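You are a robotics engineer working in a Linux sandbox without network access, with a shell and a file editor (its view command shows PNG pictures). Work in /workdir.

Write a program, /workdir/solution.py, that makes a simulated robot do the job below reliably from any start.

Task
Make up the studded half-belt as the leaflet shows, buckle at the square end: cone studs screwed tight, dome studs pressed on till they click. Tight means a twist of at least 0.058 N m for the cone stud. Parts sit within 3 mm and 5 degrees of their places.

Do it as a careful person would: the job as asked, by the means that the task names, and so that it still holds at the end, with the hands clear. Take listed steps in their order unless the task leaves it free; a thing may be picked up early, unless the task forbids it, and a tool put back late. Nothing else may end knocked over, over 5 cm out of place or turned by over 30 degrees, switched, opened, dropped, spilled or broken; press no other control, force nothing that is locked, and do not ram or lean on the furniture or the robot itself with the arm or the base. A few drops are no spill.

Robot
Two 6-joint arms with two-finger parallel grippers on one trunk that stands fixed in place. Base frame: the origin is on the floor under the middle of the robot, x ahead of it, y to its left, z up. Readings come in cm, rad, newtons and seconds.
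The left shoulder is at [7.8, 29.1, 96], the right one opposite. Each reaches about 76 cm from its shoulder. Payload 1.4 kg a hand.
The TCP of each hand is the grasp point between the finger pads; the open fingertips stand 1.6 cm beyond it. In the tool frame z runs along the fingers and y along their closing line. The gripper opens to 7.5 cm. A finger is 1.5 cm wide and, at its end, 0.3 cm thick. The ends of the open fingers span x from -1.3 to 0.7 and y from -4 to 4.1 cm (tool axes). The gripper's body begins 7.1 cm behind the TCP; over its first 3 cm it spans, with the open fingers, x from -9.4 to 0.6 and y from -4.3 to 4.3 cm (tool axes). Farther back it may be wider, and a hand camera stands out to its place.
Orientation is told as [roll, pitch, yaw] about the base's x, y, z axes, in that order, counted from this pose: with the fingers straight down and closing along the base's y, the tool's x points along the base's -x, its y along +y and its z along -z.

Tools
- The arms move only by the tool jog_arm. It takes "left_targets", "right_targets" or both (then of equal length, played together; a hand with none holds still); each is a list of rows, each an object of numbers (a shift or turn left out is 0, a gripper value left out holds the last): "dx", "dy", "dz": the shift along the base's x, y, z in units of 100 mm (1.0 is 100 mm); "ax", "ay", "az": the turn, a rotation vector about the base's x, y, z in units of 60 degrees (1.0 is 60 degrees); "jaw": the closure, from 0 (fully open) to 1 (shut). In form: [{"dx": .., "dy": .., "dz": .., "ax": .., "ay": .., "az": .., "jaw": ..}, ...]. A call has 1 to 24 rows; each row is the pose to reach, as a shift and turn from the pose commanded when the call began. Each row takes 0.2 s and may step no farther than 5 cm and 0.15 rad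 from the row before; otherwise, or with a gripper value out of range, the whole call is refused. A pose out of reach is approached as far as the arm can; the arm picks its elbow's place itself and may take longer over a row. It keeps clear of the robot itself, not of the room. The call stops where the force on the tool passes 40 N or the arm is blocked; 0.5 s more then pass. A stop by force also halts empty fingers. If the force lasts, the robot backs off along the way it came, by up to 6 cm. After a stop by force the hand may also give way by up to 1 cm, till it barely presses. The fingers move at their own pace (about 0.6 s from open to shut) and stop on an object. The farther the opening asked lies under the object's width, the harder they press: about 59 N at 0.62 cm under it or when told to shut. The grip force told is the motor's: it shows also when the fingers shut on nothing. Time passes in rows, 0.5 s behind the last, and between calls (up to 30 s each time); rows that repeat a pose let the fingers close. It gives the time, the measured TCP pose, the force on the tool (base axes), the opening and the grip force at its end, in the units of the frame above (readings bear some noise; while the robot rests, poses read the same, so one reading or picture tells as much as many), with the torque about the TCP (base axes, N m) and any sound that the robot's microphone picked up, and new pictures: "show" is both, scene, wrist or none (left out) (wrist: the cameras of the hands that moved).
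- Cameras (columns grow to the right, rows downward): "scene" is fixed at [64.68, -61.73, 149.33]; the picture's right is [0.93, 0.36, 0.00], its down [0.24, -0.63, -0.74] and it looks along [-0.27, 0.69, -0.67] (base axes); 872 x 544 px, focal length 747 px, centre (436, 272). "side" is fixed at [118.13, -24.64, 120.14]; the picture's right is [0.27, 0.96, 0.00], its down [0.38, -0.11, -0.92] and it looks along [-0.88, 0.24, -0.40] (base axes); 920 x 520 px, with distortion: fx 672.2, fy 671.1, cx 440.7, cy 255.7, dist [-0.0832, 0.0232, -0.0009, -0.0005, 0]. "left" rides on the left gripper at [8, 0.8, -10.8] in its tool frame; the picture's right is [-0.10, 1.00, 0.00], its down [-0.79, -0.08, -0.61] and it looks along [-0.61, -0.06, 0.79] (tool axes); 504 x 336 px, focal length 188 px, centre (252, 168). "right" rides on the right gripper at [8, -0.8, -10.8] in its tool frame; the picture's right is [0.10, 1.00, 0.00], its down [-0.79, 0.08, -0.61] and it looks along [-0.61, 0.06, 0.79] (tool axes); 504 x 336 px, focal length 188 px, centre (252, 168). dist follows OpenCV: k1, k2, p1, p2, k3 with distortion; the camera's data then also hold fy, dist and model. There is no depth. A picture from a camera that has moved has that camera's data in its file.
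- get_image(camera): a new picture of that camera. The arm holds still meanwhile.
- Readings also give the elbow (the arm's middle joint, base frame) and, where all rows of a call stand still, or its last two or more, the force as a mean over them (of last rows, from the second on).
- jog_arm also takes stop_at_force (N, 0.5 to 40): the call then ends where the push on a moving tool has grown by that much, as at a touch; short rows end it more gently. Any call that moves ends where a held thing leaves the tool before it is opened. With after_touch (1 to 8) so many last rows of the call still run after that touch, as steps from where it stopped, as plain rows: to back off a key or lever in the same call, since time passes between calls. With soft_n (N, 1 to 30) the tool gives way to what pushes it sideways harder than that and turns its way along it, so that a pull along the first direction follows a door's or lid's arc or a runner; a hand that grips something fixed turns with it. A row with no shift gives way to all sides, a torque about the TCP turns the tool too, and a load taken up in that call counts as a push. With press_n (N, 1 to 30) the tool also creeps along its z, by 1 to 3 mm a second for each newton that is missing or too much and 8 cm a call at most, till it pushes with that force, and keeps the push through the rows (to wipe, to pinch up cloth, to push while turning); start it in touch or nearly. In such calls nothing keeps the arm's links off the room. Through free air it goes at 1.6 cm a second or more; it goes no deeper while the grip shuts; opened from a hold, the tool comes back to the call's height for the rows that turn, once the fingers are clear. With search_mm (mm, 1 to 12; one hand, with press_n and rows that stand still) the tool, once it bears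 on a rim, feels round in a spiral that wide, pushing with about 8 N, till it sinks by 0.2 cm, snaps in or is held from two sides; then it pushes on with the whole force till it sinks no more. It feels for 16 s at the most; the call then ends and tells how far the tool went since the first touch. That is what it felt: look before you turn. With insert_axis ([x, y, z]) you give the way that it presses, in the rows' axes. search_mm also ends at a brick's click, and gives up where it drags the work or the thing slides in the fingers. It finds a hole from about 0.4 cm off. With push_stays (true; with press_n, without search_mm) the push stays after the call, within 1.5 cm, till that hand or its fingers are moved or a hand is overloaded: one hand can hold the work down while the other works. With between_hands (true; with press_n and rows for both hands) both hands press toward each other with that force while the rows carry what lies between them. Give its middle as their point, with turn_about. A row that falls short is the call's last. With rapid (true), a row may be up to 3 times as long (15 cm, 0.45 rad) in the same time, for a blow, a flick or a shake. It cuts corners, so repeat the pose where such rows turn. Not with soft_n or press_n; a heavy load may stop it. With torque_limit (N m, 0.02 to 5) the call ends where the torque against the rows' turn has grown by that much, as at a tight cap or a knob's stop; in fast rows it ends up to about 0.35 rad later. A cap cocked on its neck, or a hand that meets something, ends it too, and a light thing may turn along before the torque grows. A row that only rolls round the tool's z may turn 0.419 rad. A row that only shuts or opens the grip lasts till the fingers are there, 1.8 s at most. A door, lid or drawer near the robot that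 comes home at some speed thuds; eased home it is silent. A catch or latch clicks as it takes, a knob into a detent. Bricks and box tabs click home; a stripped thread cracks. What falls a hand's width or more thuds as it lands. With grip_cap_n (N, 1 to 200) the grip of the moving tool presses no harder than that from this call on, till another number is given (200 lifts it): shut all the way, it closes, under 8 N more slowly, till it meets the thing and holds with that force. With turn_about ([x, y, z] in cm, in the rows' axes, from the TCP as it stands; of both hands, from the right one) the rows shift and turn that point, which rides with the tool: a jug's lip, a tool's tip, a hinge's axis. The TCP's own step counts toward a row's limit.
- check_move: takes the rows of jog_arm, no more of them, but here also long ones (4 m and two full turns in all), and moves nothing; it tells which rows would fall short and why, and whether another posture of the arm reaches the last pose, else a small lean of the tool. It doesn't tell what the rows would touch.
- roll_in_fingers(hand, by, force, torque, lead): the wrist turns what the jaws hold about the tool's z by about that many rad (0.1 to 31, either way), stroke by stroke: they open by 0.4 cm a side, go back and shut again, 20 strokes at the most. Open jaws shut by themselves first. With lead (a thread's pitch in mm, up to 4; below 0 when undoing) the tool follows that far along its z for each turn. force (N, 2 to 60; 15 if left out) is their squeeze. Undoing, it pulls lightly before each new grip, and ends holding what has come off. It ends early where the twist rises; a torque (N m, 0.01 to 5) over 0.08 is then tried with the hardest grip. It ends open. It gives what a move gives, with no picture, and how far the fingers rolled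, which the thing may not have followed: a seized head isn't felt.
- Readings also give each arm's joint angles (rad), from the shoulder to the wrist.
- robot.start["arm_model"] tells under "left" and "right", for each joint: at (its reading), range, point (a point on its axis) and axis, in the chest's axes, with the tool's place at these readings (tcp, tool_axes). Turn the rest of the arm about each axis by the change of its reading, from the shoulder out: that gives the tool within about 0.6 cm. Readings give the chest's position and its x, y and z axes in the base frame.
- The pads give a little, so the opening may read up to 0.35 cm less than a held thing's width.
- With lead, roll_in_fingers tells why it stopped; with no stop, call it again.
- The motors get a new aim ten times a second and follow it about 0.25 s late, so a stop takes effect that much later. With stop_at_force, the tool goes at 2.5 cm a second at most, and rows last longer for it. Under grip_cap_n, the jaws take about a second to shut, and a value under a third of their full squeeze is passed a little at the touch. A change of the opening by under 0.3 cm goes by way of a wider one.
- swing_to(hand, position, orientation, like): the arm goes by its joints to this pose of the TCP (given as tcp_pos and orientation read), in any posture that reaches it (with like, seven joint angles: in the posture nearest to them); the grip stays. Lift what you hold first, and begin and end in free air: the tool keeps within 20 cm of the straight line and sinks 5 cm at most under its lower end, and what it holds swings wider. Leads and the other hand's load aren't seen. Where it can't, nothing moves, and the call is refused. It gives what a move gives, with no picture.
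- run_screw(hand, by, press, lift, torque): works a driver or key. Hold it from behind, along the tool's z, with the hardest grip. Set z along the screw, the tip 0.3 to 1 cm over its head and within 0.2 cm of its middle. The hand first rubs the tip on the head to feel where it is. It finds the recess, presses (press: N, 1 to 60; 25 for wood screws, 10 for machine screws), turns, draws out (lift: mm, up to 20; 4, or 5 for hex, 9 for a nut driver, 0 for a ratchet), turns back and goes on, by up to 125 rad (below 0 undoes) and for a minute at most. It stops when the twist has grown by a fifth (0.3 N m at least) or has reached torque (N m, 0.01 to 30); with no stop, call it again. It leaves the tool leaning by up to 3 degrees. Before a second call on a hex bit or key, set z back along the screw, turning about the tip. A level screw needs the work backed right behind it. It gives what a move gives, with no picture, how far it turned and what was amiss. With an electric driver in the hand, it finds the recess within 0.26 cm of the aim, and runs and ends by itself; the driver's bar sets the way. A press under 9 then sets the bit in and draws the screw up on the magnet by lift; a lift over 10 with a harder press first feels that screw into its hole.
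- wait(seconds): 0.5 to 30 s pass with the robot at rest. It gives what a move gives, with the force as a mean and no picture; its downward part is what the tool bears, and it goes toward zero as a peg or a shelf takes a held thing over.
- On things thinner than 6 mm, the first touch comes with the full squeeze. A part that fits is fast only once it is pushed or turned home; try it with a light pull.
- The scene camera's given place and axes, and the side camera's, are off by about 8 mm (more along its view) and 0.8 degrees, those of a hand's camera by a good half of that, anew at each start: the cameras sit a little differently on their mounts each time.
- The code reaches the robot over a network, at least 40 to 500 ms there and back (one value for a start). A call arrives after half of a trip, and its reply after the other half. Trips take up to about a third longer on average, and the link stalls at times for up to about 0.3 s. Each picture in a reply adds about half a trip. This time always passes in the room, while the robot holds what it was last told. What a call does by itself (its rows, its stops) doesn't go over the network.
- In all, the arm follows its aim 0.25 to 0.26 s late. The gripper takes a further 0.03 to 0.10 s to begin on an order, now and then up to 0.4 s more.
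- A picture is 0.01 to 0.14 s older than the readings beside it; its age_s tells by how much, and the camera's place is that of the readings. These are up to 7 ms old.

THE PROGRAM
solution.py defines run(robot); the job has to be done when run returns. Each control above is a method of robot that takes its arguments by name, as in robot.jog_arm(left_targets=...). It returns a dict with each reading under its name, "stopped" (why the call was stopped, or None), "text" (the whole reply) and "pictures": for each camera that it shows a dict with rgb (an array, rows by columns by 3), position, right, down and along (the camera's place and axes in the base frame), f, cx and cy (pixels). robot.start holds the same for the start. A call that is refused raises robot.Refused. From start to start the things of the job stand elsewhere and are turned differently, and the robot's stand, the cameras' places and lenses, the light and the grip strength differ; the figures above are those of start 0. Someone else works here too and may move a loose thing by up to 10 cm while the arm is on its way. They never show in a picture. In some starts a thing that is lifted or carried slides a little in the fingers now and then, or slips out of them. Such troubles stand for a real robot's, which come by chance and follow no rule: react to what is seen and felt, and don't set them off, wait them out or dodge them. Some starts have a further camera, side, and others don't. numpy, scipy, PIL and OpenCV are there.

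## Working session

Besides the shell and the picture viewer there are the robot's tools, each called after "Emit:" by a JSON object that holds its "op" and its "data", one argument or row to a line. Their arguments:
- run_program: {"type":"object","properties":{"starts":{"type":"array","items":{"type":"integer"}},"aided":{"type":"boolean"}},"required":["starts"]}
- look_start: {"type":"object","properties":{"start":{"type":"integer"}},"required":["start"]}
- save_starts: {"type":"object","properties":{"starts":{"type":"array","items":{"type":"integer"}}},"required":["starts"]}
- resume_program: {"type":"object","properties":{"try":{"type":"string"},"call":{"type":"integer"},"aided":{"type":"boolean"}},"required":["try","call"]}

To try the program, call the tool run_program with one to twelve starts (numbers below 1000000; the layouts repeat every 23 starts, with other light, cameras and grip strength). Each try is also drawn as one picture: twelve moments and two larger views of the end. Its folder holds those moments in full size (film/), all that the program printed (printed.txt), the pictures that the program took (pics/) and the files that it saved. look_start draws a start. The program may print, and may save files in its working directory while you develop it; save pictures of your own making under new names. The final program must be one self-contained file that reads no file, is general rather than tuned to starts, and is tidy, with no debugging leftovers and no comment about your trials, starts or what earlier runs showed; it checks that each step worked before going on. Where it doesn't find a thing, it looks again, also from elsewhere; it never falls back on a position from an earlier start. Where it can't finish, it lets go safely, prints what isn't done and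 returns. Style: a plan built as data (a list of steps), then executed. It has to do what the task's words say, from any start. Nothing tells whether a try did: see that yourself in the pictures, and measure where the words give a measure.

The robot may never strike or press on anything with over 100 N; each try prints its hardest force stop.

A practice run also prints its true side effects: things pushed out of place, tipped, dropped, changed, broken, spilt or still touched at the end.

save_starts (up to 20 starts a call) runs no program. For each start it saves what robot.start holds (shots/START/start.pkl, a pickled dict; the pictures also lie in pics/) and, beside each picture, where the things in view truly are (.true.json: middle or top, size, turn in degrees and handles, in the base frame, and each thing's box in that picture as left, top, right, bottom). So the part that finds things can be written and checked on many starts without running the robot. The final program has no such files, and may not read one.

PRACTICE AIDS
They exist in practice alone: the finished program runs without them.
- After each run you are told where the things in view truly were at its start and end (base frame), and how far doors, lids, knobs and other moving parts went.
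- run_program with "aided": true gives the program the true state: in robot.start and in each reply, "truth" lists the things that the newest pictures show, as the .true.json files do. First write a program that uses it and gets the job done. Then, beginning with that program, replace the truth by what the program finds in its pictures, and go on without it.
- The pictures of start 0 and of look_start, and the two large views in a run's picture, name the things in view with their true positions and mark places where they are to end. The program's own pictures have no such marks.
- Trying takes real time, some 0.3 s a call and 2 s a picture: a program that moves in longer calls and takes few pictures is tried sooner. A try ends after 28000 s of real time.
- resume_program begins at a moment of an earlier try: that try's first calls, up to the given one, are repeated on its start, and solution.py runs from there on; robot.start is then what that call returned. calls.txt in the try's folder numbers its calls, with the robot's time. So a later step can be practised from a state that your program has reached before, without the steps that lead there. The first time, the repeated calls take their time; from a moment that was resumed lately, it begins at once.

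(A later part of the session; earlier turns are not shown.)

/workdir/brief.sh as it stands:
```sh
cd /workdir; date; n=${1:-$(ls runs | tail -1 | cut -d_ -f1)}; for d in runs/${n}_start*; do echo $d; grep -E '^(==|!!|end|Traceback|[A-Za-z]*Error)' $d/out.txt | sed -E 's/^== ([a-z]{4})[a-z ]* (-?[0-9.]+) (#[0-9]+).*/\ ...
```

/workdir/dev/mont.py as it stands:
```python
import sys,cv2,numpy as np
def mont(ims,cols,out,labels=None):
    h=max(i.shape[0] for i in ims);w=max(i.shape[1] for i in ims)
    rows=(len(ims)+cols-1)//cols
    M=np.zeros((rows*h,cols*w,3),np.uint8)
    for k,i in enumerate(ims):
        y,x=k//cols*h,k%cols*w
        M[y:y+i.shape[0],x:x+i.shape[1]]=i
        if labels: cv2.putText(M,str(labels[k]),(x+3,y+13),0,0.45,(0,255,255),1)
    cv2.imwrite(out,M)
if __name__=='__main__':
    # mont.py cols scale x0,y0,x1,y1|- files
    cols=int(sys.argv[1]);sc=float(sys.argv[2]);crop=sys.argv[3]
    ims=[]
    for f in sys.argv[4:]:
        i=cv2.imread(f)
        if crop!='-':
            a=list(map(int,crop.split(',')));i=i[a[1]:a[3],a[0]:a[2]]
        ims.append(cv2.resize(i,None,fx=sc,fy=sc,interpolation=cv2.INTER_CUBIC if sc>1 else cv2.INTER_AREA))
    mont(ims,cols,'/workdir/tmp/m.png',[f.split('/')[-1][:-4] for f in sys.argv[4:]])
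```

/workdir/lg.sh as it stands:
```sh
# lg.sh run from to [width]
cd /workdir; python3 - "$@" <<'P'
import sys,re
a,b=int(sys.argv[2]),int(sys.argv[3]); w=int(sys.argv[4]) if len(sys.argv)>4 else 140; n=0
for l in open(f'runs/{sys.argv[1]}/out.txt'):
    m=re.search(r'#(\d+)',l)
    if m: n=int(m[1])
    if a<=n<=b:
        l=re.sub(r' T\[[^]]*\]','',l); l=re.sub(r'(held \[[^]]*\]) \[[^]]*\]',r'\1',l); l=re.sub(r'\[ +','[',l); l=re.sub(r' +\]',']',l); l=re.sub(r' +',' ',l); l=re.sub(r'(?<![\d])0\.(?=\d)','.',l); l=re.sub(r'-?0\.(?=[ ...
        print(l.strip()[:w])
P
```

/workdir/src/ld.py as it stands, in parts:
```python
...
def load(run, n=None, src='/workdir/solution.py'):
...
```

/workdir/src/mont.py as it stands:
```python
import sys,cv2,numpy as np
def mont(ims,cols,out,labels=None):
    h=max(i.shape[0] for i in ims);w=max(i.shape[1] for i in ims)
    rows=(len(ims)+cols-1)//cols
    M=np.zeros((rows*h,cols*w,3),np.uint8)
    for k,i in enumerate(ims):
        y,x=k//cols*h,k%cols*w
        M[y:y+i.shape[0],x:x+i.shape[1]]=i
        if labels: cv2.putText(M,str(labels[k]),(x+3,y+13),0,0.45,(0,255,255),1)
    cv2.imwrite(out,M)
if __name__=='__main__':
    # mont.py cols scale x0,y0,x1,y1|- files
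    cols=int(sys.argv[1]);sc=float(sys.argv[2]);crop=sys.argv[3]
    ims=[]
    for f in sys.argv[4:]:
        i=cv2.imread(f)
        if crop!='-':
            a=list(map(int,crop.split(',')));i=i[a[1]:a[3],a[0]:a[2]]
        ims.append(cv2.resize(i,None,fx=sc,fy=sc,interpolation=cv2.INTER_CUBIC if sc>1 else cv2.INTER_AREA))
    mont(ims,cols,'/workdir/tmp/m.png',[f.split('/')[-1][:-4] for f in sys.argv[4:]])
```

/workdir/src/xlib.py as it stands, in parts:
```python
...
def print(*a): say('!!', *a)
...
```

Emit:
{"op": "run_program", "data": {
  "starts": [47,63,44,128,104,108,146,150,118,143],
  "aided": true
}}

```text
start 47: the program ran to its end; ended at 109 s after 40 calls; force stops 6, the hardest at 44 N; side effects: none; picture: runs/039_start47/film.png
truly, at the start (base frame, cm): buckle tab middle [37.5, -5.1, 75.5], turned -38.0 degrees; ring tab middle [61.8, -25.7, 75.5], turned 142.0 degrees; filler strip middle [72.0, -3.5, 75.5], turned -46.0 degrees; face strap middle [56.8, 10.6, 75.4], turned -50.0 degrees; rosette washer middle [48.7, -9.4, 75.3], turned -41.0 degrees; rosette washer middle [52.9, -13.1, 75.3], turned -41.0 degrees; cone stud middle [38.3, -14.6, 75.0], turned -115.0 degrees; cone stud middle [50.9, -19.7, 75.0], turned -10.0 degrees; cone stud middle [41.2, -16.3, 75.0], turned -32.0 degrees; cone stud middle [49.8, -24.5, 75.0], turned -126.0 degrees; dome stud middle [43.1, -0.7, 74.6], turned 170.0 degrees; dome stud middle [46.8, -16.5, 74.6], turned -19.0 degrees; dome stud middle [55.9, -18.7, 74.6], turned 132.0 degrees; brown box lid flap middle [25.3, 23.5, 74.1], turned to 0.0 degrees (shut 90.0, open 0.0); strap rest middle [37.6, -5.2, 74.6], turned -38.0 degrees; brown box lid middle [19.4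, 29.4, 74.1], turned to 0.0 degrees (shut 90.0, open 0.0)
truly, at the end (base frame, cm): buckle tab middle [48.8, 2.8, 75.1], turned -45.0 degrees; ring tab middle [61.8, -25.7, 75.5], turned 142.0 degrees; filler strip middle [72.0, -3.5, 75.5], turned -46.0 degrees; face strap middle [56.8, 10.6, 75.4], turned -50.0 degrees; rosette washer middle [48.7, -9.4, 75.3], turned -41.0 degrees; rosette washer middle [52.9, -13.1, 75.3], turned -41.0 degrees; cone stud middle [38.3, -14.6, 75.0], turned -115.0 degrees; cone stud middle [50.9, -19.7, 75.0], turned -10.0 degrees; cone stud middle [41.2, -16.3, 75.0], turned -32.0 degrees; cone stud middle [49.8, -24.5, 75.0], turned -126.0 degrees; dome stud middle [43.1, -0.7, 74.6], turned 170.0 degrees; dome stud middle [46.8, -16.5, 74.6], turned -19.0 degrees; dome stud middle [55.9, -18.7, 74.6], turned 132.0 degrees; strap rest middle [72.0, -3.5, 74.6], turned -46.0 degrees; backing strap middle [56.2, -4.6, 75.6], turned -45.0 degrees; strap rest middle [56.8, 10.6, 74.6], turned -50.0 degrees
truly, parts that move: brown box lid flap turns from 90 (shut) to 0 (open) degrees: 0 at the start, 0 to 0 on the way, 0 at the end; brown box lid turns from 90 (shut) to 0 (open) degrees: 0 at the start, 0 to 0 on the way, 0 at the end; brown box left lid wing turns from 90 (shut) to 0 (open) degrees: 0 at the start, 0 to 0 on the way, 0 at the end; brown box left back ear turns from 90 (shut) to 0 (open) degrees: 0 at the start, 0 to 0 on the way, 0 at the end

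start 63: the program ran to its end; ended at 1577 s after 553 calls; force stops 0; side effects: none; picture: runs/039_start63/film.png
truly, at the start (base frame, cm): buckle tab middle [35.1, 1.3, 75.5], turned -37.0 degrees; ring tab middle [62.6, -24.8, 75.5], turned 145.0 degrees; filler strip middle [76.0, -7.0, 75.5], turned -18.0 degrees; face strap middle [61.5, 7.6, 75.4], turned -32.0 degrees; rosette washer middle [52.0, -12.4, 75.3], turned -48.0 degrees; rosette washer middle [55.7, -16.6, 75.3], turned -48.0 degrees; cone stud middle [46.4, -10.1, 75.0], turned 103.0 degrees; cone stud middle [43.6, -12.5, 75.0], turned -67.0 degrees; cone stud middle [53.3, -28.2, 75.0], turned -17.0 degrees; cone stud middle [42.4, -17.8, 75.0], turned -62.0 degrees; dome stud middle [42.4, -4.3, 74.6], turned -139.0 degrees; dome stud middle [42.1, -8.7, 74.6], turned -47.0 degrees; dome stud middle [48.6, -19.3, 74.6], turned -109.0 degrees; strap rest middle [35.3, 1.2, 74.6], turned -37.0 degrees; brown box lid flap middle [25.3, 23.5, 74.1], turned to 0.0 degrees (shut 90.0, open 0.0); brown box lid middle [19.4, 29.4, 74.1], turned to 0.0 degrees (shut 90.0, open 0.0)
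truly, at the end (base frame, cm): buckle tab middle [48.5, 3.3, 75.1], turned -45.0 degrees; ring tab middle [63.8, -11.8, 75.1], turned 135.0 degrees; filler strip middle [56.4, -4.5, 75.1], turned -45.0 degrees; face strap middle [56.3, -4.5, 75.6], turned -45.0 degrees; rosette washer middle [48.4, 3.4, 75.9], turned 75.0 degrees; rosette washer middle [64.4, -12.3, 75.9], turned -9.0 degrees; cone stud middle [64.3, -12.3, 77.1], turned 73.0 degrees; cone stud middle [61.3, -9.4, 76.8], turned -96.0 degrees; cone stud middle [48.4, 3.4, 77.1], turned 9.0 degrees; cone stud middle [51.4, 0.5, 76.8], turned -58.0 degrees; dome stud middle [56.4, -4.5, 76.4], turned -137.0 degrees; dome stud middle [53.9, -2.1, 76.4], turned -46.0 degrees; dome stud middle [58.8, -6.9, 76.4], turned -93.0 degrees; brown box left lid wing middle [26.9, 36.5, 74.1], turned to 0.0 degrees (shut 90.0, open 0.0); brown box left back ear middle [21.1, 43.6, 74.1], turned to 0.0 degrees (shut 90.0, open 0.0); box leaflet middle [32.8, 61.1, 87.3], turned -45.0 degrees
truly, parts that move: brown box lid flap turns from 90 (shut) to 0 (open) degrees: 0 at the start, 0 to 0 on the way, 0 at the end; brown box lid turns from 90 (shut) to 0 (open) degrees: 0 at the start, 0 to 0 on the way, 0 at the end; brown box left lid wing turns from 90 (shut) to 0 (open) degrees: 0 at the start, 0 to 0 on the way, 0 at the end; brown box left back ear turns from 90 (shut) to 0 (open) degrees: 0 at the start, 0 to 0 on the way, 0 at the end

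start 44: the program ran to its end; ended at 1453 s after 602 calls; force stops 0; side effects: none; picture: runs/039_start44/film.png
truly, at the start (base frame, cm): buckle tab middle [34.2, 8.5, 75.5], turned -42.0 degrees; ring tab middle [60.0, -20.1, 75.5], turned 132.0 degrees; filler strip middle [70.6, 3.2, 75.5], turned -44.0 degrees; face strap middle [58.9, 20.8, 75.4], turned -38.0 degrees; rosette washer middle [48.2, -1.4, 75.3], turned -40.0 degrees; rosette washer middle [52.4, -5.1, 75.3], turned -40.0 degrees; cone stud middle [42.6, 2.8, 75.0], turned 166.0 degrees; cone stud middle [40.4, -7.1, 75.0], turned 2.0 degrees; cone stud middle [46.9, -12.7, 75.0], turned -49.0 degrees; cone stud middle [51.9, -14.8, 75.0], turned 164.0 degrees; dome stud middle [39.1, -0.9, 74.6], turned 60.0 degrees; dome stud middle [45.6, -8.4, 74.6], turned 83.0 degrees; dome stud middle [58.2, -10.9, 74.6], turned 135.0 degrees; strap rest middle [34.3, 8.4, 74.6], turned -42.0 degrees; brown box lid flap middle [25.3, 30.5, 74.1], turned to 0.0 degrees (shut 90.0, open 0.0); strap rest middle [58.9, 20.8, 74.6], turned -38.0 degrees
truly, at the end (base frame, cm): buckle tab middle [49.4, 9.9, 75.1], turned -45.0 degrees; ring tab middle [64.5, -5.3, 75.1], turned 135.0 degrees; filler strip middle [57.2, 2.1, 75.1], turned -45.0 degrees; face strap middle [57.1, 2.1, 75.6], turned -45.0 degrees; rosette washer middle [49.2, 10.1, 75.9], turned 19.0 degrees; rosette washer middle [65.1, -5.8, 75.9], turned 67.0 degrees; cone stud middle [52.2, 7.1, 76.8], turned 152.0 degrees; cone stud middle [49.2, 10.0, 77.1], turned 0.0 degrees; cone stud middle [62.1, -2.8, 76.8], turned -92.0 degrees; cone stud middle [65.1, -5.8, 77.1], turned 150.0 degrees; dome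 stud middle [54.8, 4.5, 76.4], turned 75.0 degrees; dome stud middle [57.2, 2.1, 76.4], turned 98.0 degrees; dome stud middle [59.6, -0.3, 76.4], turned 150.0 degrees; brown box left lid wing middle [26.9, 43.5, 74.1], turned to 0.0 degrees (shut 90.0, open 0.0); brown box lid middle [19.4, 36.4, 74.1], turned to 0.0 degrees (shut 90.0, open 0.0); brown box lid flap middle [25.3, 30.5, 74.1], turned to 0.0 degrees (shut 90.0, open 0.0)
truly, parts that move: brown box lid flap turns from 90 (shut) to 0 (open) degrees: 0 at the start, 0 to 0 on the way, 0 at the end; brown box left lid wing turns from 90 (shut) to 0 (open) degrees: 0 at the start, 0 to 0 on the way, 0 at the end; brown box lid turns from 90 (shut) to 0 (open) degrees: 0 at the start, 0 to 0 on the way, 0 at the end

start 128: the program ran to its end; ended at 1374 s after 543 calls; force stops 0; side effects: none; picture: runs/039_start128/film.png
truly, at the start (base frame, cm): buckle tab middle [32.6, 5.3, 75.5], turned -58.0 degrees; ring tab middle [54.9, -22.0, 75.5], turned 140.0 degrees; filler strip middle [74.1, -7.3, 75.5], turned -28.0 degrees; face strap middle [56.2, 12.4, 75.4], turned -51.0 degrees; rosette washer middle [45.5, -6.9, 75.3], turned -37.0 degrees; rosette washer middle [49.9, -10.3, 75.3], turned -37.0 degrees; cone stud middle [25.4, 1.5, 75.0], turned 84.0 degrees; cone stud middle [35.2, -6.1, 75.0], turned 11.0 degrees; cone stud middle [37.7, -12.8, 75.0], turned -90.0 degrees; cone stud middle [51.5, -27.6, 75.0], turned -18.0 degrees; dome stud middle [39.7, -5.5, 74.6], turned -16.0 degrees; dome stud middle [41.4, -10.9, 74.6], turned -20.0 degrees; dome stud middle [49.2, -15.7, 74.6], turned -56.0 degrees; strap rest middle [32.7, 5.2, 74.6], turned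 -58.0 degrees; washer rest middle [47.7, -8.6, 74.6], turned -37.0 degrees; strap rest middle [54.8, -22.0, 74.6], turned -40.0 degrees
truly, at the end (base frame, cm): buckle tab middle [44.8, 7.4, 75.1], turned -48.0 degrees; ring tab middle [59.2, -8.5, 75.1], turned 132.0 degrees; filler strip middle [52.2, -0.8, 75.1], turned -48.0 degrees; face strap middle [52.2, -0.7, 75.6], turned -48.0 degrees; rosette washer middle [44.7, 7.6, 75.9], turned -14.0 degrees; rosette washer middle [59.8, -9.0, 75.9], turned -168.0 degrees; cone stud middle [44.7, 7.6, 77.1], turned 97.0 degrees; cone stud middle [47.5, 4.5, 76.8], turned 10.0 degrees; cone stud middle [56.9, -5.9, 76.8], turned -101.0 degrees; cone stud middle [59.8, -9.0, 77.1], turned -20.0 degrees; dome stud middle [52.2, -0.7, 76.4], turned -4.0 degrees; dome stud middle [50.0, 1.8, 76.4], turned -8.0 degrees; dome stud middle [54.5, -3.3, 76.4], turned -44.0 degrees; brown box left lid wing middle [23.4, 40.0, 74.1], turned to 0.0 degrees (shut 90.0, open 0.0); brown box left back ear middle [17.6, 47.2, 74.1], turned to 0.0 degrees (shut 90.0, open 0.0); brown box lid middle [15.9, 32.9, 74.1], turned to 0.0 degrees (shut 90.0, open 0.0)
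truly, parts that move: brown box left lid wing turns from 90 (shut) to 0 (open) degrees: 0 at the start, 0 to 0 on the way, 0 at the end; brown box left back ear turns from 90 (shut) to 0 (open) degrees: 0 at the start, 0 to 0 on the way, 0 at the end; brown box lid turns from 90 (shut) to 0 (open) degrees: 0 at the start, 0 to 0 on the way, 0 at the end; brown box lid flap turns from 90 (shut) to 0 (open) degrees: 0 at the start, 0 to 0 on the way, 0 at the end

start 104: the program ran to its end; ended at 1172 s after 492 calls; force stops 0; side effects: none; picture: runs/039_start104/film.png
truly, at the start (base frame, cm): buckle tab middle [40.4, 16.0, 75.5], turned -96.0 degrees; ring tab middle [39.8, -22.5, 75.5], turned 81.0 degrees; filler strip middle [62.7, -12.8, 75.5], turned -101.0 degrees; face strap middle [61.6, 13.0, 75.4], turned -90.0 degrees; rosette washer middle [43.2, -0.7, 75.3], turned -90.0 degrees; rosette washer middle [43.2, -6.3, 75.3], turned -90.0 degrees; cone stud middle [34.8, 2.0, 75.0], turned -144.0 degrees; cone stud middle [38.3, -10.7, 75.0], turned -121.0 degrees; cone stud middle [35.1, -3.1, 75.0], turned 25.0 degrees; cone stud middle [32.8, -17.2, 75.0], turned -2.0 degrees; dome stud middle [39.5, 5.3, 74.6], turned 173.0 degrees; dome stud middle [38.5, -2.0, 74.6], turned -106.0 degrees; dome stud middle [39.4, -5.7, 74.6], turned -100.0 degrees; strap rest middle [39.8, -22.4, 74.6], turned -99.0 degrees; washer rest middle [43.2, -3.5, 74.6], turned -90.0 degrees; strap rest middle [40.4, 15.8, 74.6], turned -96.0 degrees
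truly, at the end (base frame, cm): buckle tab middle [51.1, 7.8, 75.1], turned -90.0 degrees; ring tab middle [50.9, -13.6, 75.1], turned 90.0 degrees; filler strip middle [51.0, -3.2, 75.1], turned -90.0 degrees; face strap middle [51.0, -3.1, 75.6], turned -90.0 degrees; rosette washer middle [51.1, 8.0, 75.9], turned 22.0 degrees; rosette washer middle [51.0, -14.4, 75.9], turned -134.0 degrees; cone stud middle [51.1, 3.8, 76.8], turned -145.0 degrees; cone stud middle [50.9, -14.4, 77.1], turned -151.0 degrees; cone stud middle [51.0, -10.2, 76.8], turned -4.0 degrees; cone stud middle [51.1, 8.0, 77.1], turned 12.0 degrees; dome stud middle [51.0, 0.2, 76.4], turned 172.0 degrees; dome stud middle [51.0, -3.2, 76.4], turned -121.0 degrees; dome stud middle [51.0, -6.6, 76.4], turned -100.0 degrees; strap rest middle [39.8, -22.4, 74.6], turned -99.0 degrees; brown box right back ear middle [38.2, 55.9, 74.1], turned to 0.0 degrees (shut 90.0, open 0.0); brown box right lid wing middle [39.2, 46.8, 74.1], turned to 0.0 degrees (shut 90.0, open 0.0)
truly, parts that move: brown box right back ear turns from 90 (shut) to 0 (open) degrees: 0 at the start, 0 to 0 on the way, 0 at the end; brown box right lid wing turns from 90 (shut) to 0 (open) degrees: 0 at the start, 0 to 0 on the way, 0 at the end; brown box right side turns from 90 (shut) to 0 (open) degrees: 0 at the start, 0 to 0 on the way, 0 at the end; brown box lid turns from 90 (shut) to 0 (open) degrees: 0 at the start, 0 to 0 on the way, 0 at the end; brown box lid flap turns from 90 (shut) to 0 (open) degrees: 0 at the start, 0 to 0 on the way, 0 at the end; brown box left lid wing turns from 90 (shut) to 0 (open) degrees: 0 at the start, 0 to 0 on the way, 0 at the end

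start 108: the program ran to its end; ended at 1266 s after 486 calls; force stops 0; side effects: none; picture: runs/039_start108/film.png
truly, at the start (base frame, cm): buckle tab middle [30.7, 10.9, 75.5], turned -86.0 degrees; ring tab middle [34.0, -25.2, 75.5], turned 96.0 degrees; filler strip middle [58.4, -26.9, 75.5], turned -103.0 degrees; face strap middle [58.3, -1.3, 75.4], turned -95.0 degrees; rosette washer middle [38.2, -5.8, 75.3], turned -91.0 degrees; rosette washer middle [38.1, -11.4, 75.3], turned -91.0 degrees; cone stud middle [32.1, -11.9, 75.0], turned 12.0 degrees; cone stud middle [27.4, -7.4, 75.0], turned -65.0 degrees; cone stud middle [36.2, -16.1, 75.0], turned -28.0 degrees; cone stud middle [28.4, -13.2, 75.0], turned -127.0 degrees; dome stud middle [33.9, -0.8, 74.6], turned 140.0 degrees; dome stud middle [37.4, 5.4, 74.6], turned -89.0 degrees; dome stud middle [32.0, -6.2, 74.6], turned -118.0 degrees; strap rest middle [34.0, -25.1, 74.6], turned -84.0 degrees; washer rest middle [38.1, -8.6, 74.6], turned -91.0 degrees; strap rest middle [30.8, 10.8, 74.6], turned -86.0 degrees
truly, at the end (base frame, cm): buckle tab middle [45.9, 3.0, 75.1], turned -89.0 degrees; ring tab middle [46.1, -18.4, 75.1], turned 91.0 degrees; filler strip middle [45.9, -8.0, 75.1], turned -89.0 degrees; face strap middle [45.9, -8.0, 75.6], turned -89.0 degrees; rosette washer middle [45.9, 3.3, 75.9], turned -6.0 degrees; rosette washer middle [46.0, -19.2, 75.9], turned -163.0 degrees; cone stud middle [46.0, -15.0, 76.8], turned -18.0 degrees; cone stud middle [45.9, -1.0, 76.8], turned -95.0 degrees; cone stud middle [46.0, -19.2, 77.1], turned -58.0 degrees; cone stud middle [45.9, 3.2, 77.1], turned -113.0 degrees; dome stud middle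 [46.0, -8.0, 76.4], turned 125.0 degrees; dome stud middle [45.9, -4.6, 76.4], turned -104.0 degrees; dome stud middle [46.0, -11.4, 76.4], turned -133.0 degrees; strap rest middle [34.0, -25.1, 74.6], turned -84.0 degrees; brown box right back ear middle [33.2, 50.9, 74.1], turned to 0.0 degrees (shut 90.0, open 0.0); brown box right side middle [33.2, 60.2, 74.1], turned to 0.0 degrees (shut 90.0, open 0.0)
truly, parts that move: brown box right back ear turns from 90 (shut) to 0 (open) degrees: 0 at the start, 0 to 0 on the way, 0 at the end; brown box right side turns from 90 (shut) to 0 (open) degrees: 0 at the start, 0 to 0 on the way, 0 at the end; brown box lid flap turns from 90 (shut) to 0 (open) degrees: 0 at the start, 0 to 0 on the way, 0 at the end; brown box lid turns from 90 (shut) to 0 (open) degrees: 0 at the start, 0 to 0 on the way, 0 at the end; brown box right lid wing turns from 90 (shut) to 0 (open) degrees: 0 at the start, 0 to 0 on the way, 0 at the end; brown box left lid wing turns from 90 (shut) to 0 (open) degrees: 0 at the start, 0 to 0 on the way, 0 at the end

start 146: the program ran to its end; ended at 182 s after 83 calls; force stops 1, the hardest at 40 N; side effects: belt leaflet is still touched; picture: runs/039_start146/film.png
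truly, at the start (base frame, cm): buckle tab middle [23.0, 11.9, 75.5], turned -39.0 degrees; ring tab middle [46.0, -13.6, 75.5], turned 132.0 degrees; filler strip middle [66.2, 2.9, 75.5], turned -67.0 degrees; face strap middle [47.8, 20.8, 75.4], turned -40.0 degrees; rosette washer middle [37.4, 1.2, 75.3], turned -34.0 degrees; rosette washer middle [42.1, -1.9, 75.3], turned -34.0 degrees; cone stud middle [26.4, 1.9, 75.0], turned 57.0 degrees; cone stud middle [29.4, -0.2, 75.0], turned -15.0 degrees; cone stud middle [37.0, -4.6, 75.0], turned -83.0 degrees; cone stud middle [38.4, -14.1, 75.0], turned -154.0 degrees; dome stud middle [32.4, -3.6, 74.6], turned -74.0 degrees; dome stud middle [33.7, 6.4, 74.6], turned 29.0 degrees; dome stud middle [36.0, -8.6, 74.6], turned -29.0 degrees; strap rest middle [23.1, 11.8, 74.6], turned -39.0 degrees; washer rest middle [39.8, -0.4, 74.6], turned -34.0 degrees; strap rest middle [45.9, -13.5, 74.6], turned -48.0 degrees
truly, at the end (base frame, cm): buckle tab middle [23.0, 11.9, 75.5], turned -39.0 degrees; ring tab middle [46.0, -13.6, 75.5], turned 132.0 degrees; filler strip middle [66.2, 2.9, 75.5], turned -67.0 degrees; face strap middle [47.8, 20.8, 75.4], turned -40.0 degrees; rosette washer middle [37.4, 1.2, 75.3], turned -34.0 degrees; rosette washer middle [42.1, -1.9, 75.3], turned -34.0 degrees; cone stud middle [26.4, 1.9, 75.0], turned 57.0 degrees; cone stud middle [29.4, -0.2, 75.0], turned -15.0 degrees; cone stud middle [37.0, -4.6, 75.0], turned -83.0 degrees; cone stud middle [38.4, -14.1, 75.0], turned -154.0 degrees; dome stud middle [32.4, -3.6, 74.6], turned -74.0 degrees; dome stud middle [33.7, 6.4, 74.6], turned 29.0 degrees; dome stud middle [36.0, -8.6, 74.6], turned -29.0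 degrees; belt leaflet middle [73.5, 34.7, 88.0], turned -45.0 degrees; strap rest middle [47.8, 20.8, 74.6], turned -40.0 degrees; strap rest middle [66.2, 2.9, 74.6], turned -67.0 degrees
truly, parts that move: brown box left lid wing turns from 90 (shut) to 0 (open) degrees: 0 at the start, 0 to 0 on the way, 0 at the end; brown box lid flap turns from 90 (shut) to 0 (open) degrees: 0 at the start, 0 to 0 on the way, 0 at the end; brown box lid turns from 90 (shut) to 0 (open) degrees: 0 at the start, 0 to 0 on the way, 0 at the end

start 150: the program ran to its end; ended at 31 s after 7 calls; force stops 0; side effects: none; picture: runs/039_start150/film.png
truly, at the start (base frame, cm): buckle tab middle [40.4, 16.0, 75.5], turned -96.0 degrees; ring tab middle [39.8, -22.5, 75.5], turned 81.0 degrees; filler strip middle [62.7, -12.8, 75.5], turned -101.0 degrees; face strap middle [61.6, 13.0, 75.4], turned -90.0 degrees; rosette washer middle [43.2, -0.7, 75.3], turned -90.0 degrees; rosette washer middle [43.2, -6.3, 75.3], turned -90.0 degrees; cone stud middle [34.8, 2.0, 75.0], turned -144.0 degrees; cone stud middle [38.3, -10.7, 75.0], turned -121.0 degrees; cone stud middle [35.1, -3.1, 75.0], turned 25.0 degrees; cone stud middle [32.8, -17.2, 75.0], turned -2.0 degrees; dome stud middle [39.5, 5.3, 74.6], turned 173.0 degrees; dome stud middle [38.5, -2.0, 74.6], turned -106.0 degrees; dome stud middle [39.4, -5.7, 74.6], turned -100.0 degrees; strap rest middle [40.4, 15.8, 74.6], turned -96.0 degrees; strap rest middle [39.8, -22.4, 74.6], turned -99.0 degrees; washer rest middle [43.2, -3.5, 74.6], turned -90.0 degrees
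truly, at the end (base frame, cm): buckle tab middle [40.4, 16.0, 75.5], turned -96.0 degrees; ring tab middle [39.8, -22.5, 75.5], turned 81.0 degrees; filler strip middle [62.7, -12.8, 75.5], turned -101.0 degrees; face strap middle [61.6, 13.0, 75.4], turned -90.0 degrees; rosette washer middle [43.2, -0.7, 75.3], turned -90.0 degrees; rosette washer middle [43.2, -6.3, 75.3], turned -90.0 degrees; cone stud middle [34.8, 2.0, 75.0], turned -144.0 degrees; cone stud middle [38.3, -10.7, 75.0], turned -121.0 degrees; cone stud middle [35.1, -3.1, 75.0], turned 25.0 degrees; cone stud middle [32.8, -17.2, 75.0], turned -2.0 degrees; dome stud middle [39.5, 5.3, 74.6], turned 173.0 degrees; dome stud middle [38.5, -2.0, 74.6], turned -106.0 degrees; dome stud middle [39.4, -5.7, 74.6], turned -100.0 degrees; brown box right lid wing middle [39.2, 46.8, 74.1], turned to 0.0 degrees (shut 90.0, open 0.0); brown box right back ear middle [38.2, 55.9, 74.1], turned to 0.0 degrees (shut 90.0, open 0.0); brown box lid flap middle [49.5, 38.7, 74.1], turned to 0.0 degrees (shut 90.0, open 0.0)
truly, parts that move: brown box right lid wing turns from 90 (shut) to 0 (open) degrees: 0 at the start, 0 to 0 on the way, 0 at the end; brown box right back ear turns from 90 (shut) to 0 (open) degrees: 0 at the start, 0 to 0 on the way, 0 at the end; brown box lid flap turns from 90 (shut) to 0 (open) degrees: 0 at the start, 0 to 0 on the way, 0 at the end

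start 118: the program ran to its end; ended at 1154 s after 506 calls; force stops 0; side effects: none; picture: runs/039_start118/film.png
truly, at the start (base frame, cm): buckle tab middle [36.9, 17.9, 75.5], turned -91.0 degrees; ring tab middle [41.2, -22.5, 75.5], turned 90.0 degrees; filler strip middle [64.5, -15.9, 75.5], turned -87.0 degrees; face strap middle [62.9, 10.6, 75.4], turned -93.0 degrees; rosette washer middle [43.5, -2.9, 75.3], turned -97.0 degrees; rosette washer middle [42.9, -8.5, 75.3], turned -97.0 degrees; cone stud middle [37.6, 4.1, 75.0], turned -137.0 degrees; cone stud middle [33.9, -12.2, 75.0], turned 58.0 degrees; cone stud middle [35.5, -15.6, 75.0], turned -58.0 degrees; cone stud middle [34.1, 1.6, 75.0], turned 23.0 degrees; dome stud middle [41.7, 6.3, 74.6], turned 159.0 degrees; dome stud middle [38.6, -6.2, 74.6], turned -92.0 degrees; dome stud middle [42.3, -14.3, 74.6], turned -112.0 degrees; washer rest middle [43.2, -5.7, 74.6], turned -97.0 degrees; strap rest middle [36.9, 17.8, 74.6], turned -91.0 degrees; strap rest middle [41.2, -22.4, 74.6], turned -90.0 degrees
truly, at the end (base frame, cm): buckle tab middle [50.5, 7.1, 75.1], turned -87.0 degrees; ring tab middle [51.3, -14.2, 75.1], turned 92.0 degrees; filler strip middle [51.0, -3.8, 75.1], turned -87.0 degrees; face strap middle [50.9, -3.8, 75.6], turned -88.0 degrees; rosette washer middle [50.5, 7.4, 75.9], turned 116.0 degrees; rosette washer middle [51.4, -15.0, 75.9], turned -137.0 degrees; cone stud middle [50.7, 3.2, 76.8], turned -151.0 degrees; cone stud middle [51.2, -10.8, 76.8], turned 37.0 degrees; cone stud middle [51.4, -15.0, 77.1], turned -94.0 degrees; cone stud middle [50.5, 7.4, 77.1], turned 20.0 degrees; dome stud middle [50.8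, -0.4, 76.4], turned 144.0 degrees; dome stud middle [50.9, -3.8, 76.4], turned -104.0 degrees; dome stud middle [51.1, -7.2, 76.4], turned -110.0 degrees; brown box right lid wing middle [39.2, 46.8, 74.1], turned to 0.0 degrees (shut 90.0, open 0.0); strap rest middle [41.2, -22.4, 74.6], turned -90.0 degrees; brown box lid flap middle [49.5, 38.7, 74.1], turned to 0.0 degrees (shut 90.0, open 0.0)
truly, parts that move: brown box right lid wing turns from 90 (shut) to 0 (open) degrees: 0 at the start, 0 to 0 on the way, 0 at the end; brown box right back ear turns from 90 (shut) to 0 (open) degrees: 0 at the start, 0 to 0 on the way, 0 at the end; brown box lid flap turns from 90 (shut) to 0 (open) degrees: 0 at the start, 0 to 0 on the way, 0 at the end

start 143: the program ran to its end; ended at 1115 s after 480 calls; force stops 0; side effects: none; picture: runs/039_start143/film.png
truly, at the start (base frame, cm): buckle tab middle [34.8, 14.2, 75.5], turned -96.0 degrees; ring tab middle [40.7, -22.4, 75.5], turned 96.0 degrees; filler strip middle [65.9, -21.7, 75.5], turned -75.0 degrees; face strap middle [62.3, 9.2, 75.4], turned -96.0 degrees; rosette washer middle [43.2, -0.7, 75.3], turned -90.0 degrees; rosette washer middle [43.2, -6.3, 75.3], turned -90.0 degrees; cone stud middle [36.5, -0.1, 75.0], turned -96.0 degrees; cone stud middle [32.4, 4.2, 75.0], turned 3.0 degrees; cone stud middle [35.4, -3.5, 75.0], turned -76.0 degrees; cone stud middle [34.2, -17.3, 75.0], turned 6.0 degrees; dome stud middle [43.0, 8.4, 74.6], turned 14.0 degrees; dome stud middle [37.7, 4.2, 74.6], turned 31.0 degrees; dome stud middle [43.5, -12.1, 74.6], turned -38.0 degrees; strap rest middle [34.8, 14.0, 74.6], turned -96.0 degrees; strap rest middle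 [40.7, -22.3, 74.6], turned -84.0 degrees; washer rest middle [43.2, -3.5, 74.6], turned -90.0 degrees
truly, at the end (base frame, cm): buckle tab middle [50.6, 7.8, 75.1], turned -88.0 degrees; ring tab middle [51.4, -13.5, 75.1], turned 92.0 degrees; filler strip middle [51.1, -3.1, 75.1], turned -88.0 degrees; face strap middle [51.0, -3.1, 75.6], turned -88.0 degrees; rosette washer middle [50.6, 8.0, 75.9], turned -9.0 degrees; rosette washer middle [51.4, -14.4, 75.9], turned -142.0 degrees; cone stud middle [50.8, 3.9, 76.8], turned -94.0 degrees; cone stud middle [50.6, 8.1, 77.1], turned 3.0 degrees; cone stud middle [51.3, -10.1, 76.8], turned -106.0 degrees; cone stud middle [51.4, -14.3, 77.1], turned -24.0 degrees; dome stud middle [51.0, -3.1, 76.4], turned 3.0 degrees; dome stud middle [50.9, 0.3, 76.4], turned 33.0 degrees; dome stud middle [51.1, -6.5, 76.4], turned -36.0 degrees; strap rest middle [40.7, -22.3, 74.6], turned -84.0 degrees; brown box right back ear middle [38.2, 55.9, 74.1], turned to 0.0 degrees (shut 90.0, open 0.0); brown box right lid wing middle [39.2, 46.8, 74.1], turned to 0.0 degrees (shut 90.0, open 0.0)
truly, parts that move: brown box right back ear turns from 90 (shut) to 0 (open) degrees: 0 at the start, 0 to 0 on the way, 0 at the end; brown box right lid wing turns from 90 (shut) to 0 (open) degrees: 0 at the start, 0 to 0 on the way, 0 at the end; brown box lid flap turns from 90 (shut) to 0 (open) degrees: 0 at the start, 0 to 0 on the way, 0 at the end; brown box right side turns from 90 (shut) to 0 (open) degrees: 0 at the start, 0 to 0 on the way, 0 at the end; brown box left lid wing turns from 90 (shut) to 0 (open) degrees: 0 at the start, 0 to 0 on the way, 0 at the end; brown box lid turns from 90 (shut) to 0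 (open) degrees: 0 at the start, 0 to 0 on the way, 0 at the end
```

```bash
sh /workdir/brief.sh 039; cd /workdir; sh lg.sh 039_start47 28 45; sh lg.sh 039_start146 0 30 | head -30; cd src; python mont.py 2 0.7 - $(ls ../runs/039_start146/pics/*scene.png | head -2) $(ls ../runs/039_start150/pics/*scene.png | head -2)
```

```text
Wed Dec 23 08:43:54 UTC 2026
runs/039_start104
buck#11 fill#30 ring#51 face#74 rose#111 rose#126 cone#145 cone#213 cone#286 cone#362 dome#436 dome#453 dome#469 !! The half-belt is made up. end real=1389 
runs/039_start108
buck#11 fill#34 ring#53 face#72 rose#106 rose#127 cone#148 cone#215 cone#281 cone#356 dome#425 dome#449 dome#466 !! The half-belt is made up. end real=1477 
runs/039_start118
buck#10 fill#41 ring#58 face#86 rose#106 rose#123 cone#140 cone#212 cone#286 cone#358 dome#441 dome#460 dome#481 !! The half-belt is made up. end real=1451 
runs/039_start128
buck#11 fill#30 !! Trouble: the filler strip is not where it should be fill#57 ring#75 face#99 rose#123 rose#138 cone#161 cone#246 cone#323 cone#401 dome#476 dome#495 dome#525 !! The half-belt is made up. end real=1748 
runs/039_start143
buck#11 fill#33 ring#52 face#77 rose#94 rose#111 cone#129 cone#202 cone#275 cone#346 dome#421 dome#439 dome#460 !! The half-belt is made up. end real=1377 
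runs/039_start146
buck#11 !! Trouble: the fingers did not get to the buckle tab buck#31 !! Trouble: the hand's camera does not show what it should buck#43 !! Trouble: stopped in row 23 (left hand): the force on the tool passed its limit at 40 N (the readi buck#49 !! Trouble: the fingers did not get to the buckle tab buck#69 !! Trouble: the hand's camera does not show what it should !! Not done: buckle tab, filler strip, ring tab, face strap, rosette washer, rosette washer, cone st end real=113 
runs/039_start150
!! Trouble: the mat is not to be seen !! Trouble: the mat is not to be seen !! Trouble: the mat is not to be seen !! Trouble: the mat is not to be seen !! Trouble: the mat is not to be seen !! Not done: buckle tab, filler strip, ring tab, face strap, rosette washer, rosette washer, cone st end real=78 
runs/039_start44
buck#10 fill#34 ring#51 face#84 rose#103 rose#119 !! Trouble: the rosette washer does not sit in its place rose#155 cone#191 cone#298 cone#388 cone#465 dome#541 dome#565 dome#584 !! The half-belt is made up. end real=1915 
runs/039_start47
buck#11 fill#31 !! Trouble: stopped in row 7 (left hand): the force on the tool passed its limit at 44 N (the readin !! Trouble: stopped in row 3 (left hand): the force on the tool passed its limit at 40 N (the readin !! Trouble: stopped in row 5 (left hand): the force on the tool passed its limit at 40 N (the readin !! Trouble: stopped in row 2 (left hand): the force on the tool passed its limit at 40 N (the readin !! Trouble: stopped in row 3 (left hand): the force on the tool passed its limit at 40 N (the readin !! Not done: filler strip, ring tab, face strap, rosette washer, rosette washer, cone stud, cone stu end real=98 
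runs/039_start63
buck#11 fill#31 ring#85 face#104 rose#125 rose#147 cone#163 cone#257 cone#337 cone#417 dome#497 dome#515 dome#535 !! The half-belt is made up. end real=1856 
#29 l [.12 -.03 .14] .1 M.91 held [.02 0 0] m=.93 [[-.12 -.02 -.04] foot 1.3 tilt 0 yaw -45.0]
sunk 1.46 ahead -.04 [-.04 -.05 .56] [-.04 -.06 .57] #29 F[-8.1 5.1 1.] w3.54 g25.3
#31 l [-.05 -.02 -.19] .1 M.93
seat buckle tab .98 [0 -.03 .06] .51 strap [-.01 -.01 0] -.01 [[-.09 .04 -.03] foot .8 tilt 0 yaw -45.0]
== filler strip .0 #31 t=84.8 real=77
take Grip left cost 12.8 pitch 46 roll 14 at [-4.1 0 .6] from [9.93 11.94 1.17] to [-.01 -.01 1.93] spare 1.4 11.4
#32 l [-.6 -.44 .27] .5 M.94
#33 stopped in row 7 (left hand): the force on the tool passed its limit at 44 N (the readings are from after the
!! Trouble: stopped in row 7 (left hand): the force on the tool passed its limit at 44 N (the readings are from after the stop); the command
#35 stopped in row 3 (left hand): the force on the tool passed its limit at 40 N (the readings are from after the
!! Trouble: stopped in row 3 (left hand): the force on the tool passed its limit at 40 N (the readings are from after the stop); the command
#37 stopped in row 5 (left hand): the force on the tool passed its limit at 40 N (the readings are from after the
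!! Trouble: stopped in row 5 (left hand): the force on the tool passed its limit at 40 N (the readings are from after the stop); the command
#38 stopped in row 2 (left hand): the force on the tool passed its limit at 40 N (the readings are from after the
!! Trouble: stopped in row 2 (left hand): the force on the tool passed its limit at 40 N (the readings are from after the stop); the command
#39 stopped in row 3 (left hand): the force on the tool passed its limit at 40 N (the readings are from after the
!! Trouble: stopped in row 3 (left hand): the force on the tool passed its limit at 40 N (the readings are from after the stop); the command
#40 stopped in row 2 (left hand): the force on the tool passed its limit at 40 N (the readings are from after the
!! Not done: filler strip, ring tab, face strap, rosette washer, rosette washer, cone stud, cone stud, cone stud, cone stud, dome stud, dome
end real=98
#7 r [.69 .37 .43] 1.9 M.83
#7 r [.16 .21 .09] .4 M.90
#7 r [-.09 -.03 0] .3 M.89
#11 l [-.23 1.34 .5] 2.4 M.92
#11 l [.22 .24 .04] .5 M.95
#11 l [-.09 0 .06] .3 M.94
== buckle tab -9.1 #11 t=46.0 real=42
take Grip left cost .0 pitch 10 roll 0 at [-1.2 0 .6] from [-18.74 -11.64 1.17] to [-9.09 0 1.93] spare 6.1 10.7
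#12 l [.09 .06 -.11] .3 M.84
#13 left hand out of reach, approached as far as the arm can: row 4 (row 4: the arm would meet the robot's body; s
#14 left hand out of reach, approached as far as the arm can: row 5 (row 5: the arm would meet the robot's body; s
#15 left hand out of reach, approached as far as the arm can: row 4 (row 4: the arm would meet the robot's body; s
#16 left hand out of reach, approached as far as the arm can: row 4 (row 4: the arm would meet the robot's body; s
#17 l [-.01 .06 0] .2 M.87
#18 left hand out of reach, approached as far as the arm can: row 5 (row 5: the arm would meet the robot's body; s
#19 left hand out of reach, approached as far as the arm can: row 4 (row 4: the arm would meet the robot's body; s
#20 left hand out of reach, approached as far as the arm can: row 5 (row 5: the arm would meet the robot's body; s
#21 left hand out of reach, approached as far as the arm can: row 4 (row 4: the arm would meet the robot's body; s
#22 l [-.02 .03 -.01] .2 M.88
#23 left hand out of reach, approached as far as the arm can: row 5 (row 5: the arm would meet the robot's body; s
#24 left hand out of reach, approached as far as the arm can: row 5 (row 5: the arm would meet the robot's body; s
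#25 left hand out of reach, approached as far as the arm can: row 4 (row 4: the arm would meet the robot's body; s
#26 left hand out of reach, approached as far as the arm can: row 4 (row 4: the arm would meet the robot's body; s
#27 l [.03 .01 .01] .0 M.89
!! Trouble: the fingers did not get to the buckle tab
#30 left hand out of reach, approached as far as the arm can: row 14 (row 14: joint 4 at its end (1 is at the shou
```

View /workdir/tmp/m.png

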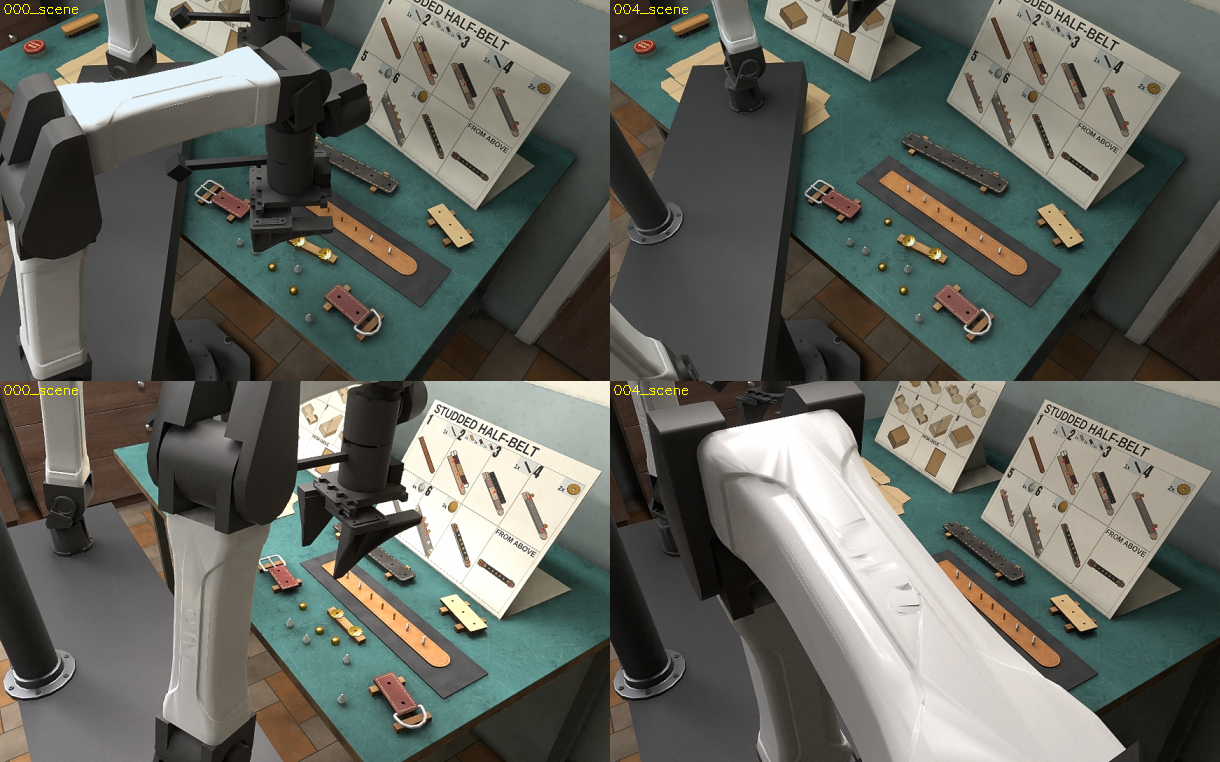

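```bash
cd /workdir/src; export OPENBLAS_NUM_THREADS=1; cat cmd.py; python - <<'E'
import pickle,numpy as np
np.set_printoptions(precision=2,suppress=True,linewidth=200)
def ex(r): return ' | '.join(l for l in r['text'].split('\n') if not l.startswith(('left_','right_','chest','t:','left joints','right joints','pictures')))
for run,rng in (('039_start146',(12,13,14,30,31)),('039_start47',(32,33,34,35,37,40))):
    log=pickle.load(open(f'/workdir/runs/{run}/log.pkl','rb'))[0]
    for n,name,kw,r in log:
        if n in rng:
            print(n,r['left_tcp_pos'],r['left_orientation'],r['left_joint angles'],r['left_wrist_force'],r['stopped'] and 'S',ex(r)[:520])
E
```

```text
import sys; sys.path.insert(0,'/workdir/src')
from geom import *
import pickle
np.set_printoptions(precision=3, suppress=True, linewidth=200)
run,name,a,b=sys.argv[1],sys.argv[2],int(sys.argv[3]),int(sys.argv[4]); side=1 if name=='left' else -1
log,looks=pickle.load(open(f'/workdir/runs/{run}/log.pkl','rb'))
def rp(r): return Pose(r[name+'_tcp_pos'],Rotation.from_euler('xyz',r[name+'_orientation']).as_matrix()@DOWN)
cmd=None
for n,nm,kw,r in log:
    if nm!='jog_arm': continue
    if name+'_targets' not in kw:
        if cmd is None: cmd=rp(r)
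        continue
    if cmd is None: cmd=rp(r); continue
    w=kw[name+'_targets'][-1]
    cmd=Pose(cmd.p+10*np.array([w['dx'],w['dy'],w['dz']]),rot(np.array([w['ax'],w['ay'],w['az']])*np.pi/3)@cmd.R)
    if r['stopped']: cmd=rp(r)
    if a<=n<=b: print(n,(cmd-rp(r)),inverse_kinematics(side,cmd)[0],inverse_kinematics(side,cmd)[0]-np.delete(r[name+'_joint angles'],2), r[name+'_wrist_force'])
12 [23.36, 10.34, 79.2] [0.005, -0.224, -0.691] [0.848, 0.218, 0.0, 2.396, 0.307, 1.611, 0.154] [0.0, 1.7, 1.4] None 
13 [23.34, 10.48, 77.65] [0.005, -0.22, -0.686] [0.843, 0.269, 0.0, 2.417, 0.237, 1.609, 0.154] [-0.3, 0.1, 2.0] None left hand out of reach, approached as far as the arm can: row 4 (row 4: the arm would meet the robot's body; short by 0.4 cm and 0.0 rad)
14 [23.32, 10.36, 77.59] [0.003, -0.218, -0.681] [0.846, 0.276, 0.0, 2.412, 0.241, 1.609, 0.162] [-0.9, 2.0, 2.1] None left hand out of reach, approached as far as the arm can: row 5 (row 5: the arm would meet the robot's body; short by 0.4 cm and 0.0 rad)
30 [30.97, 36.16, 103.7] [0.016, -0.034, 0.333] [-0.246, 0.103, 0.0, 1.484, 1.522, 1.59, 0.089] [3.0, 1.1, 0.0] None left hand out of reach, approached as far as the arm can: row 14 (row 14: joint 4 at its end (1 is at the shoulder); short by 1.8 cm and 0.052 rad)Traceback (most recent call last):
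  File "<stdin>", line 8, in <module>
KeyError: 'left_tcp_pos'
```

```bash
cd /workdir/src; export OPENBLAS_NUM_THREADS=1; python - <<'E'
import pickle,numpy as np
np.set_printoptions(precision=2,suppress=True,linewidth=200)
def ex(r): return ' | '.join(l for l in r['text'].split('\n') if not l.startswith(('left_','right_','chest','t:','left joints','right joints','pictures')))
for run,rng in (('039_start47',(32,33,34,35,37,40)),):
    log=pickle.load(open(f'/workdir/runs/{run}/log.pkl','rb'))[0]
    for n,name,kw,r in log:
        if n in rng and name=='jog_arm':
            print(n,r['left_tcp_pos'],r['left_orientation'],r['left_joint angles'],r['left_wrist_force'],r['left_torque'],ex(r)[:620 if n==33 else 0])
E
python cmd.py 039_start47 left 32 40; python cmd.py 039_start146 left 12 16; python mont.py 2 1.2 - ../runs/039_start47/v/032l.jpg; ls ../runs/039_start47/film
```

```text
32 [67.87, -1.8, 81.97] [0.44, -0.89, -1.124] [0.478, 1.279, 0.0, 0.712, 0.187, 1.489, -0.389] [3.6, -1.2, 1.8] [0.05, 0.03, 0.01] 
33 [69.32, -2.42, 81.02] [0.478, -0.933, -1.166] [0.473, 1.377, 0.0, 0.585, 0.169, 1.468, -0.393] [8.4, -4.1, -1.2] [-0.02, 0.05, 0.0] stops so far: 1, the hardest at 44 N | stopped in row 7 (left hand): the force on the tool passed its limit at 44 N (the readings are from after the stop); the commanded pose is now the measured one
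34 [69.39, -2.47, 81.47] [0.487, -0.941, -1.173] [0.473, 1.37, 0.0, 0.588, 0.164, 1.47, -0.393] [-9.1, 5.1, 1.4] [0.0, -0.04, 0.01] 
35 [69.11, -2.36, 81.71] [0.464, -0.923, -1.155] [0.473, 1.363, 0.0, 0.578, 0.202, 1.47, -0.393] [9.8, -5.6, -2.1] [0.04, 0.12, -0.04] 
37 [68.61, -1.96, 83.45] [0.434, -0.901, -1.131] [0.471, 1.321, 0.0, 0.571, 0.279, 1.468, -0.393] [6.5, -3.6, -2.1] [0.03, 0.09, 0.02] 
40 [67.78, -0.44, 85.58] [0.368, -0.859, -1.06] [0.457, 1.258, 0.0, 0.574, 0.4, 1.466, -0.382] [9.5, -3.8, -1.7] [0.05, 0.06, 0.02] 
32 [ 0.169  0.085  0.004 -0.003 -0.009 -0.007] [ 0.475  1.278  0.72   0.173  1.48  -0.397] [-0.003 -0.001  0.008 -0.014 -0.009 -0.008] [3.6, -1.2, 1.8]
33 [0. 0. 0. 0. 0. 0.] [ 0.473  1.38   0.579  0.172  1.469 -0.392] [-0.     0.003 -0.006  0.003  0.001  0.001] [8.4, -4.1, -1.2]
34 [-0.07   0.05  -0.45   0.005  0.008 -0.   ] [ 0.473  1.38   0.579  0.172  1.469 -0.392] [-0.     0.01  -0.009  0.008 -0.001  0.001] [-9.1, 5.1, 1.4]
35 [0. 0. 0. 0. 0. 0.] [ 0.474  1.366  0.572  0.207  1.469 -0.392] [ 0.001  0.003 -0.006  0.005 -0.001  0.001] [9.8, -5.6, -2.1]
36 [ 0.14  -0.11   0.19  -0.002 -0.004  0.001] [ 0.474  1.366  0.572  0.207  1.469 -0.392] [ 0.001  0.01  -0.023  0.012  0.001  0.001] [8.6, -5.4, -2.3]
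37 [0. 0. 0. 0. 0. 0.] [ 0.471  1.321  0.571  0.28   1.467 -0.393] [ 0.     0.     0.     0.001 -0.001  0.   ] [6.5, -3.6, -2.1]
38 [0. 0. 0. 0. 0. 0.] [ 0.469  1.302  0.596  0.299  1.471 -0.387] [-0.    -0.     0.001 -0.001  0.001 -0.001] [10.1, -5.2, -1.7]
39 [0. 0. 0. 0. 0. 0.] [ 0.458  1.255  0.578  0.384  1.469 -0.383] [ 0.001 -0.    -0.001  0.002  0.001 -0.001] [7.8, -4.6, 0.7]
40 [0. 0. 0. 0. 0. 0.] [ 0.456  1.256  0.578  0.396  1.466 -0.382] [-0.001 -0.002  0.004 -0.004 -0.    -0.   ] [9.5, -3.8, -1.7]
12 [-0.007 -0.021  0.126  0.005 -0.001  0.007] [0.85  0.217 2.391 0.317 1.617 0.161] [ 0.002 -0.001 -0.005  0.01   0.006  0.007] [0.0, 1.7, 1.4]
13 [-0.093 -0.141 -0.684  0.004 -0.001  0.004] [0.852 0.298 2.419 0.211 1.616 0.165] [ 0.009  0.029  0.002 -0.026  0.007  0.011] [-0.3, 0.1, 2.0]
14 [-0.17  -0.115 -1.374  0.006 -0.003 -0.002] [0.857 0.327 2.424 0.179 1.617 0.168] [ 0.011  0.051  0.012 -0.062  0.008  0.006] [-0.9, 2.0, 2.1]
15 [-0.259 -0.154 -2.123  0.007 -0.004 -0.013] [0.861 0.35  2.433 0.146 1.619 0.165] [ 0.018  0.079  0.019 -0.095  0.01   0.003] [0.5, 0.0, 1.0]
16 [-0.397 -0.271 -2.838  0.002 -0.001 -0.014] [0.865 0.377 2.441 0.111 1.62  0.16 ] [ 0.019  0.105  0.025 -0.13   0.004  0.005] [0.9, 0.7, 1.2]
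00_0s.png
01_7s.png
02_17s.png
03_28s.png
04_40s.png
05_49s.png
06_60s.png
07_67s.png
08_78s.png
09_96s.png
10_102s.png
11_109s.png
```

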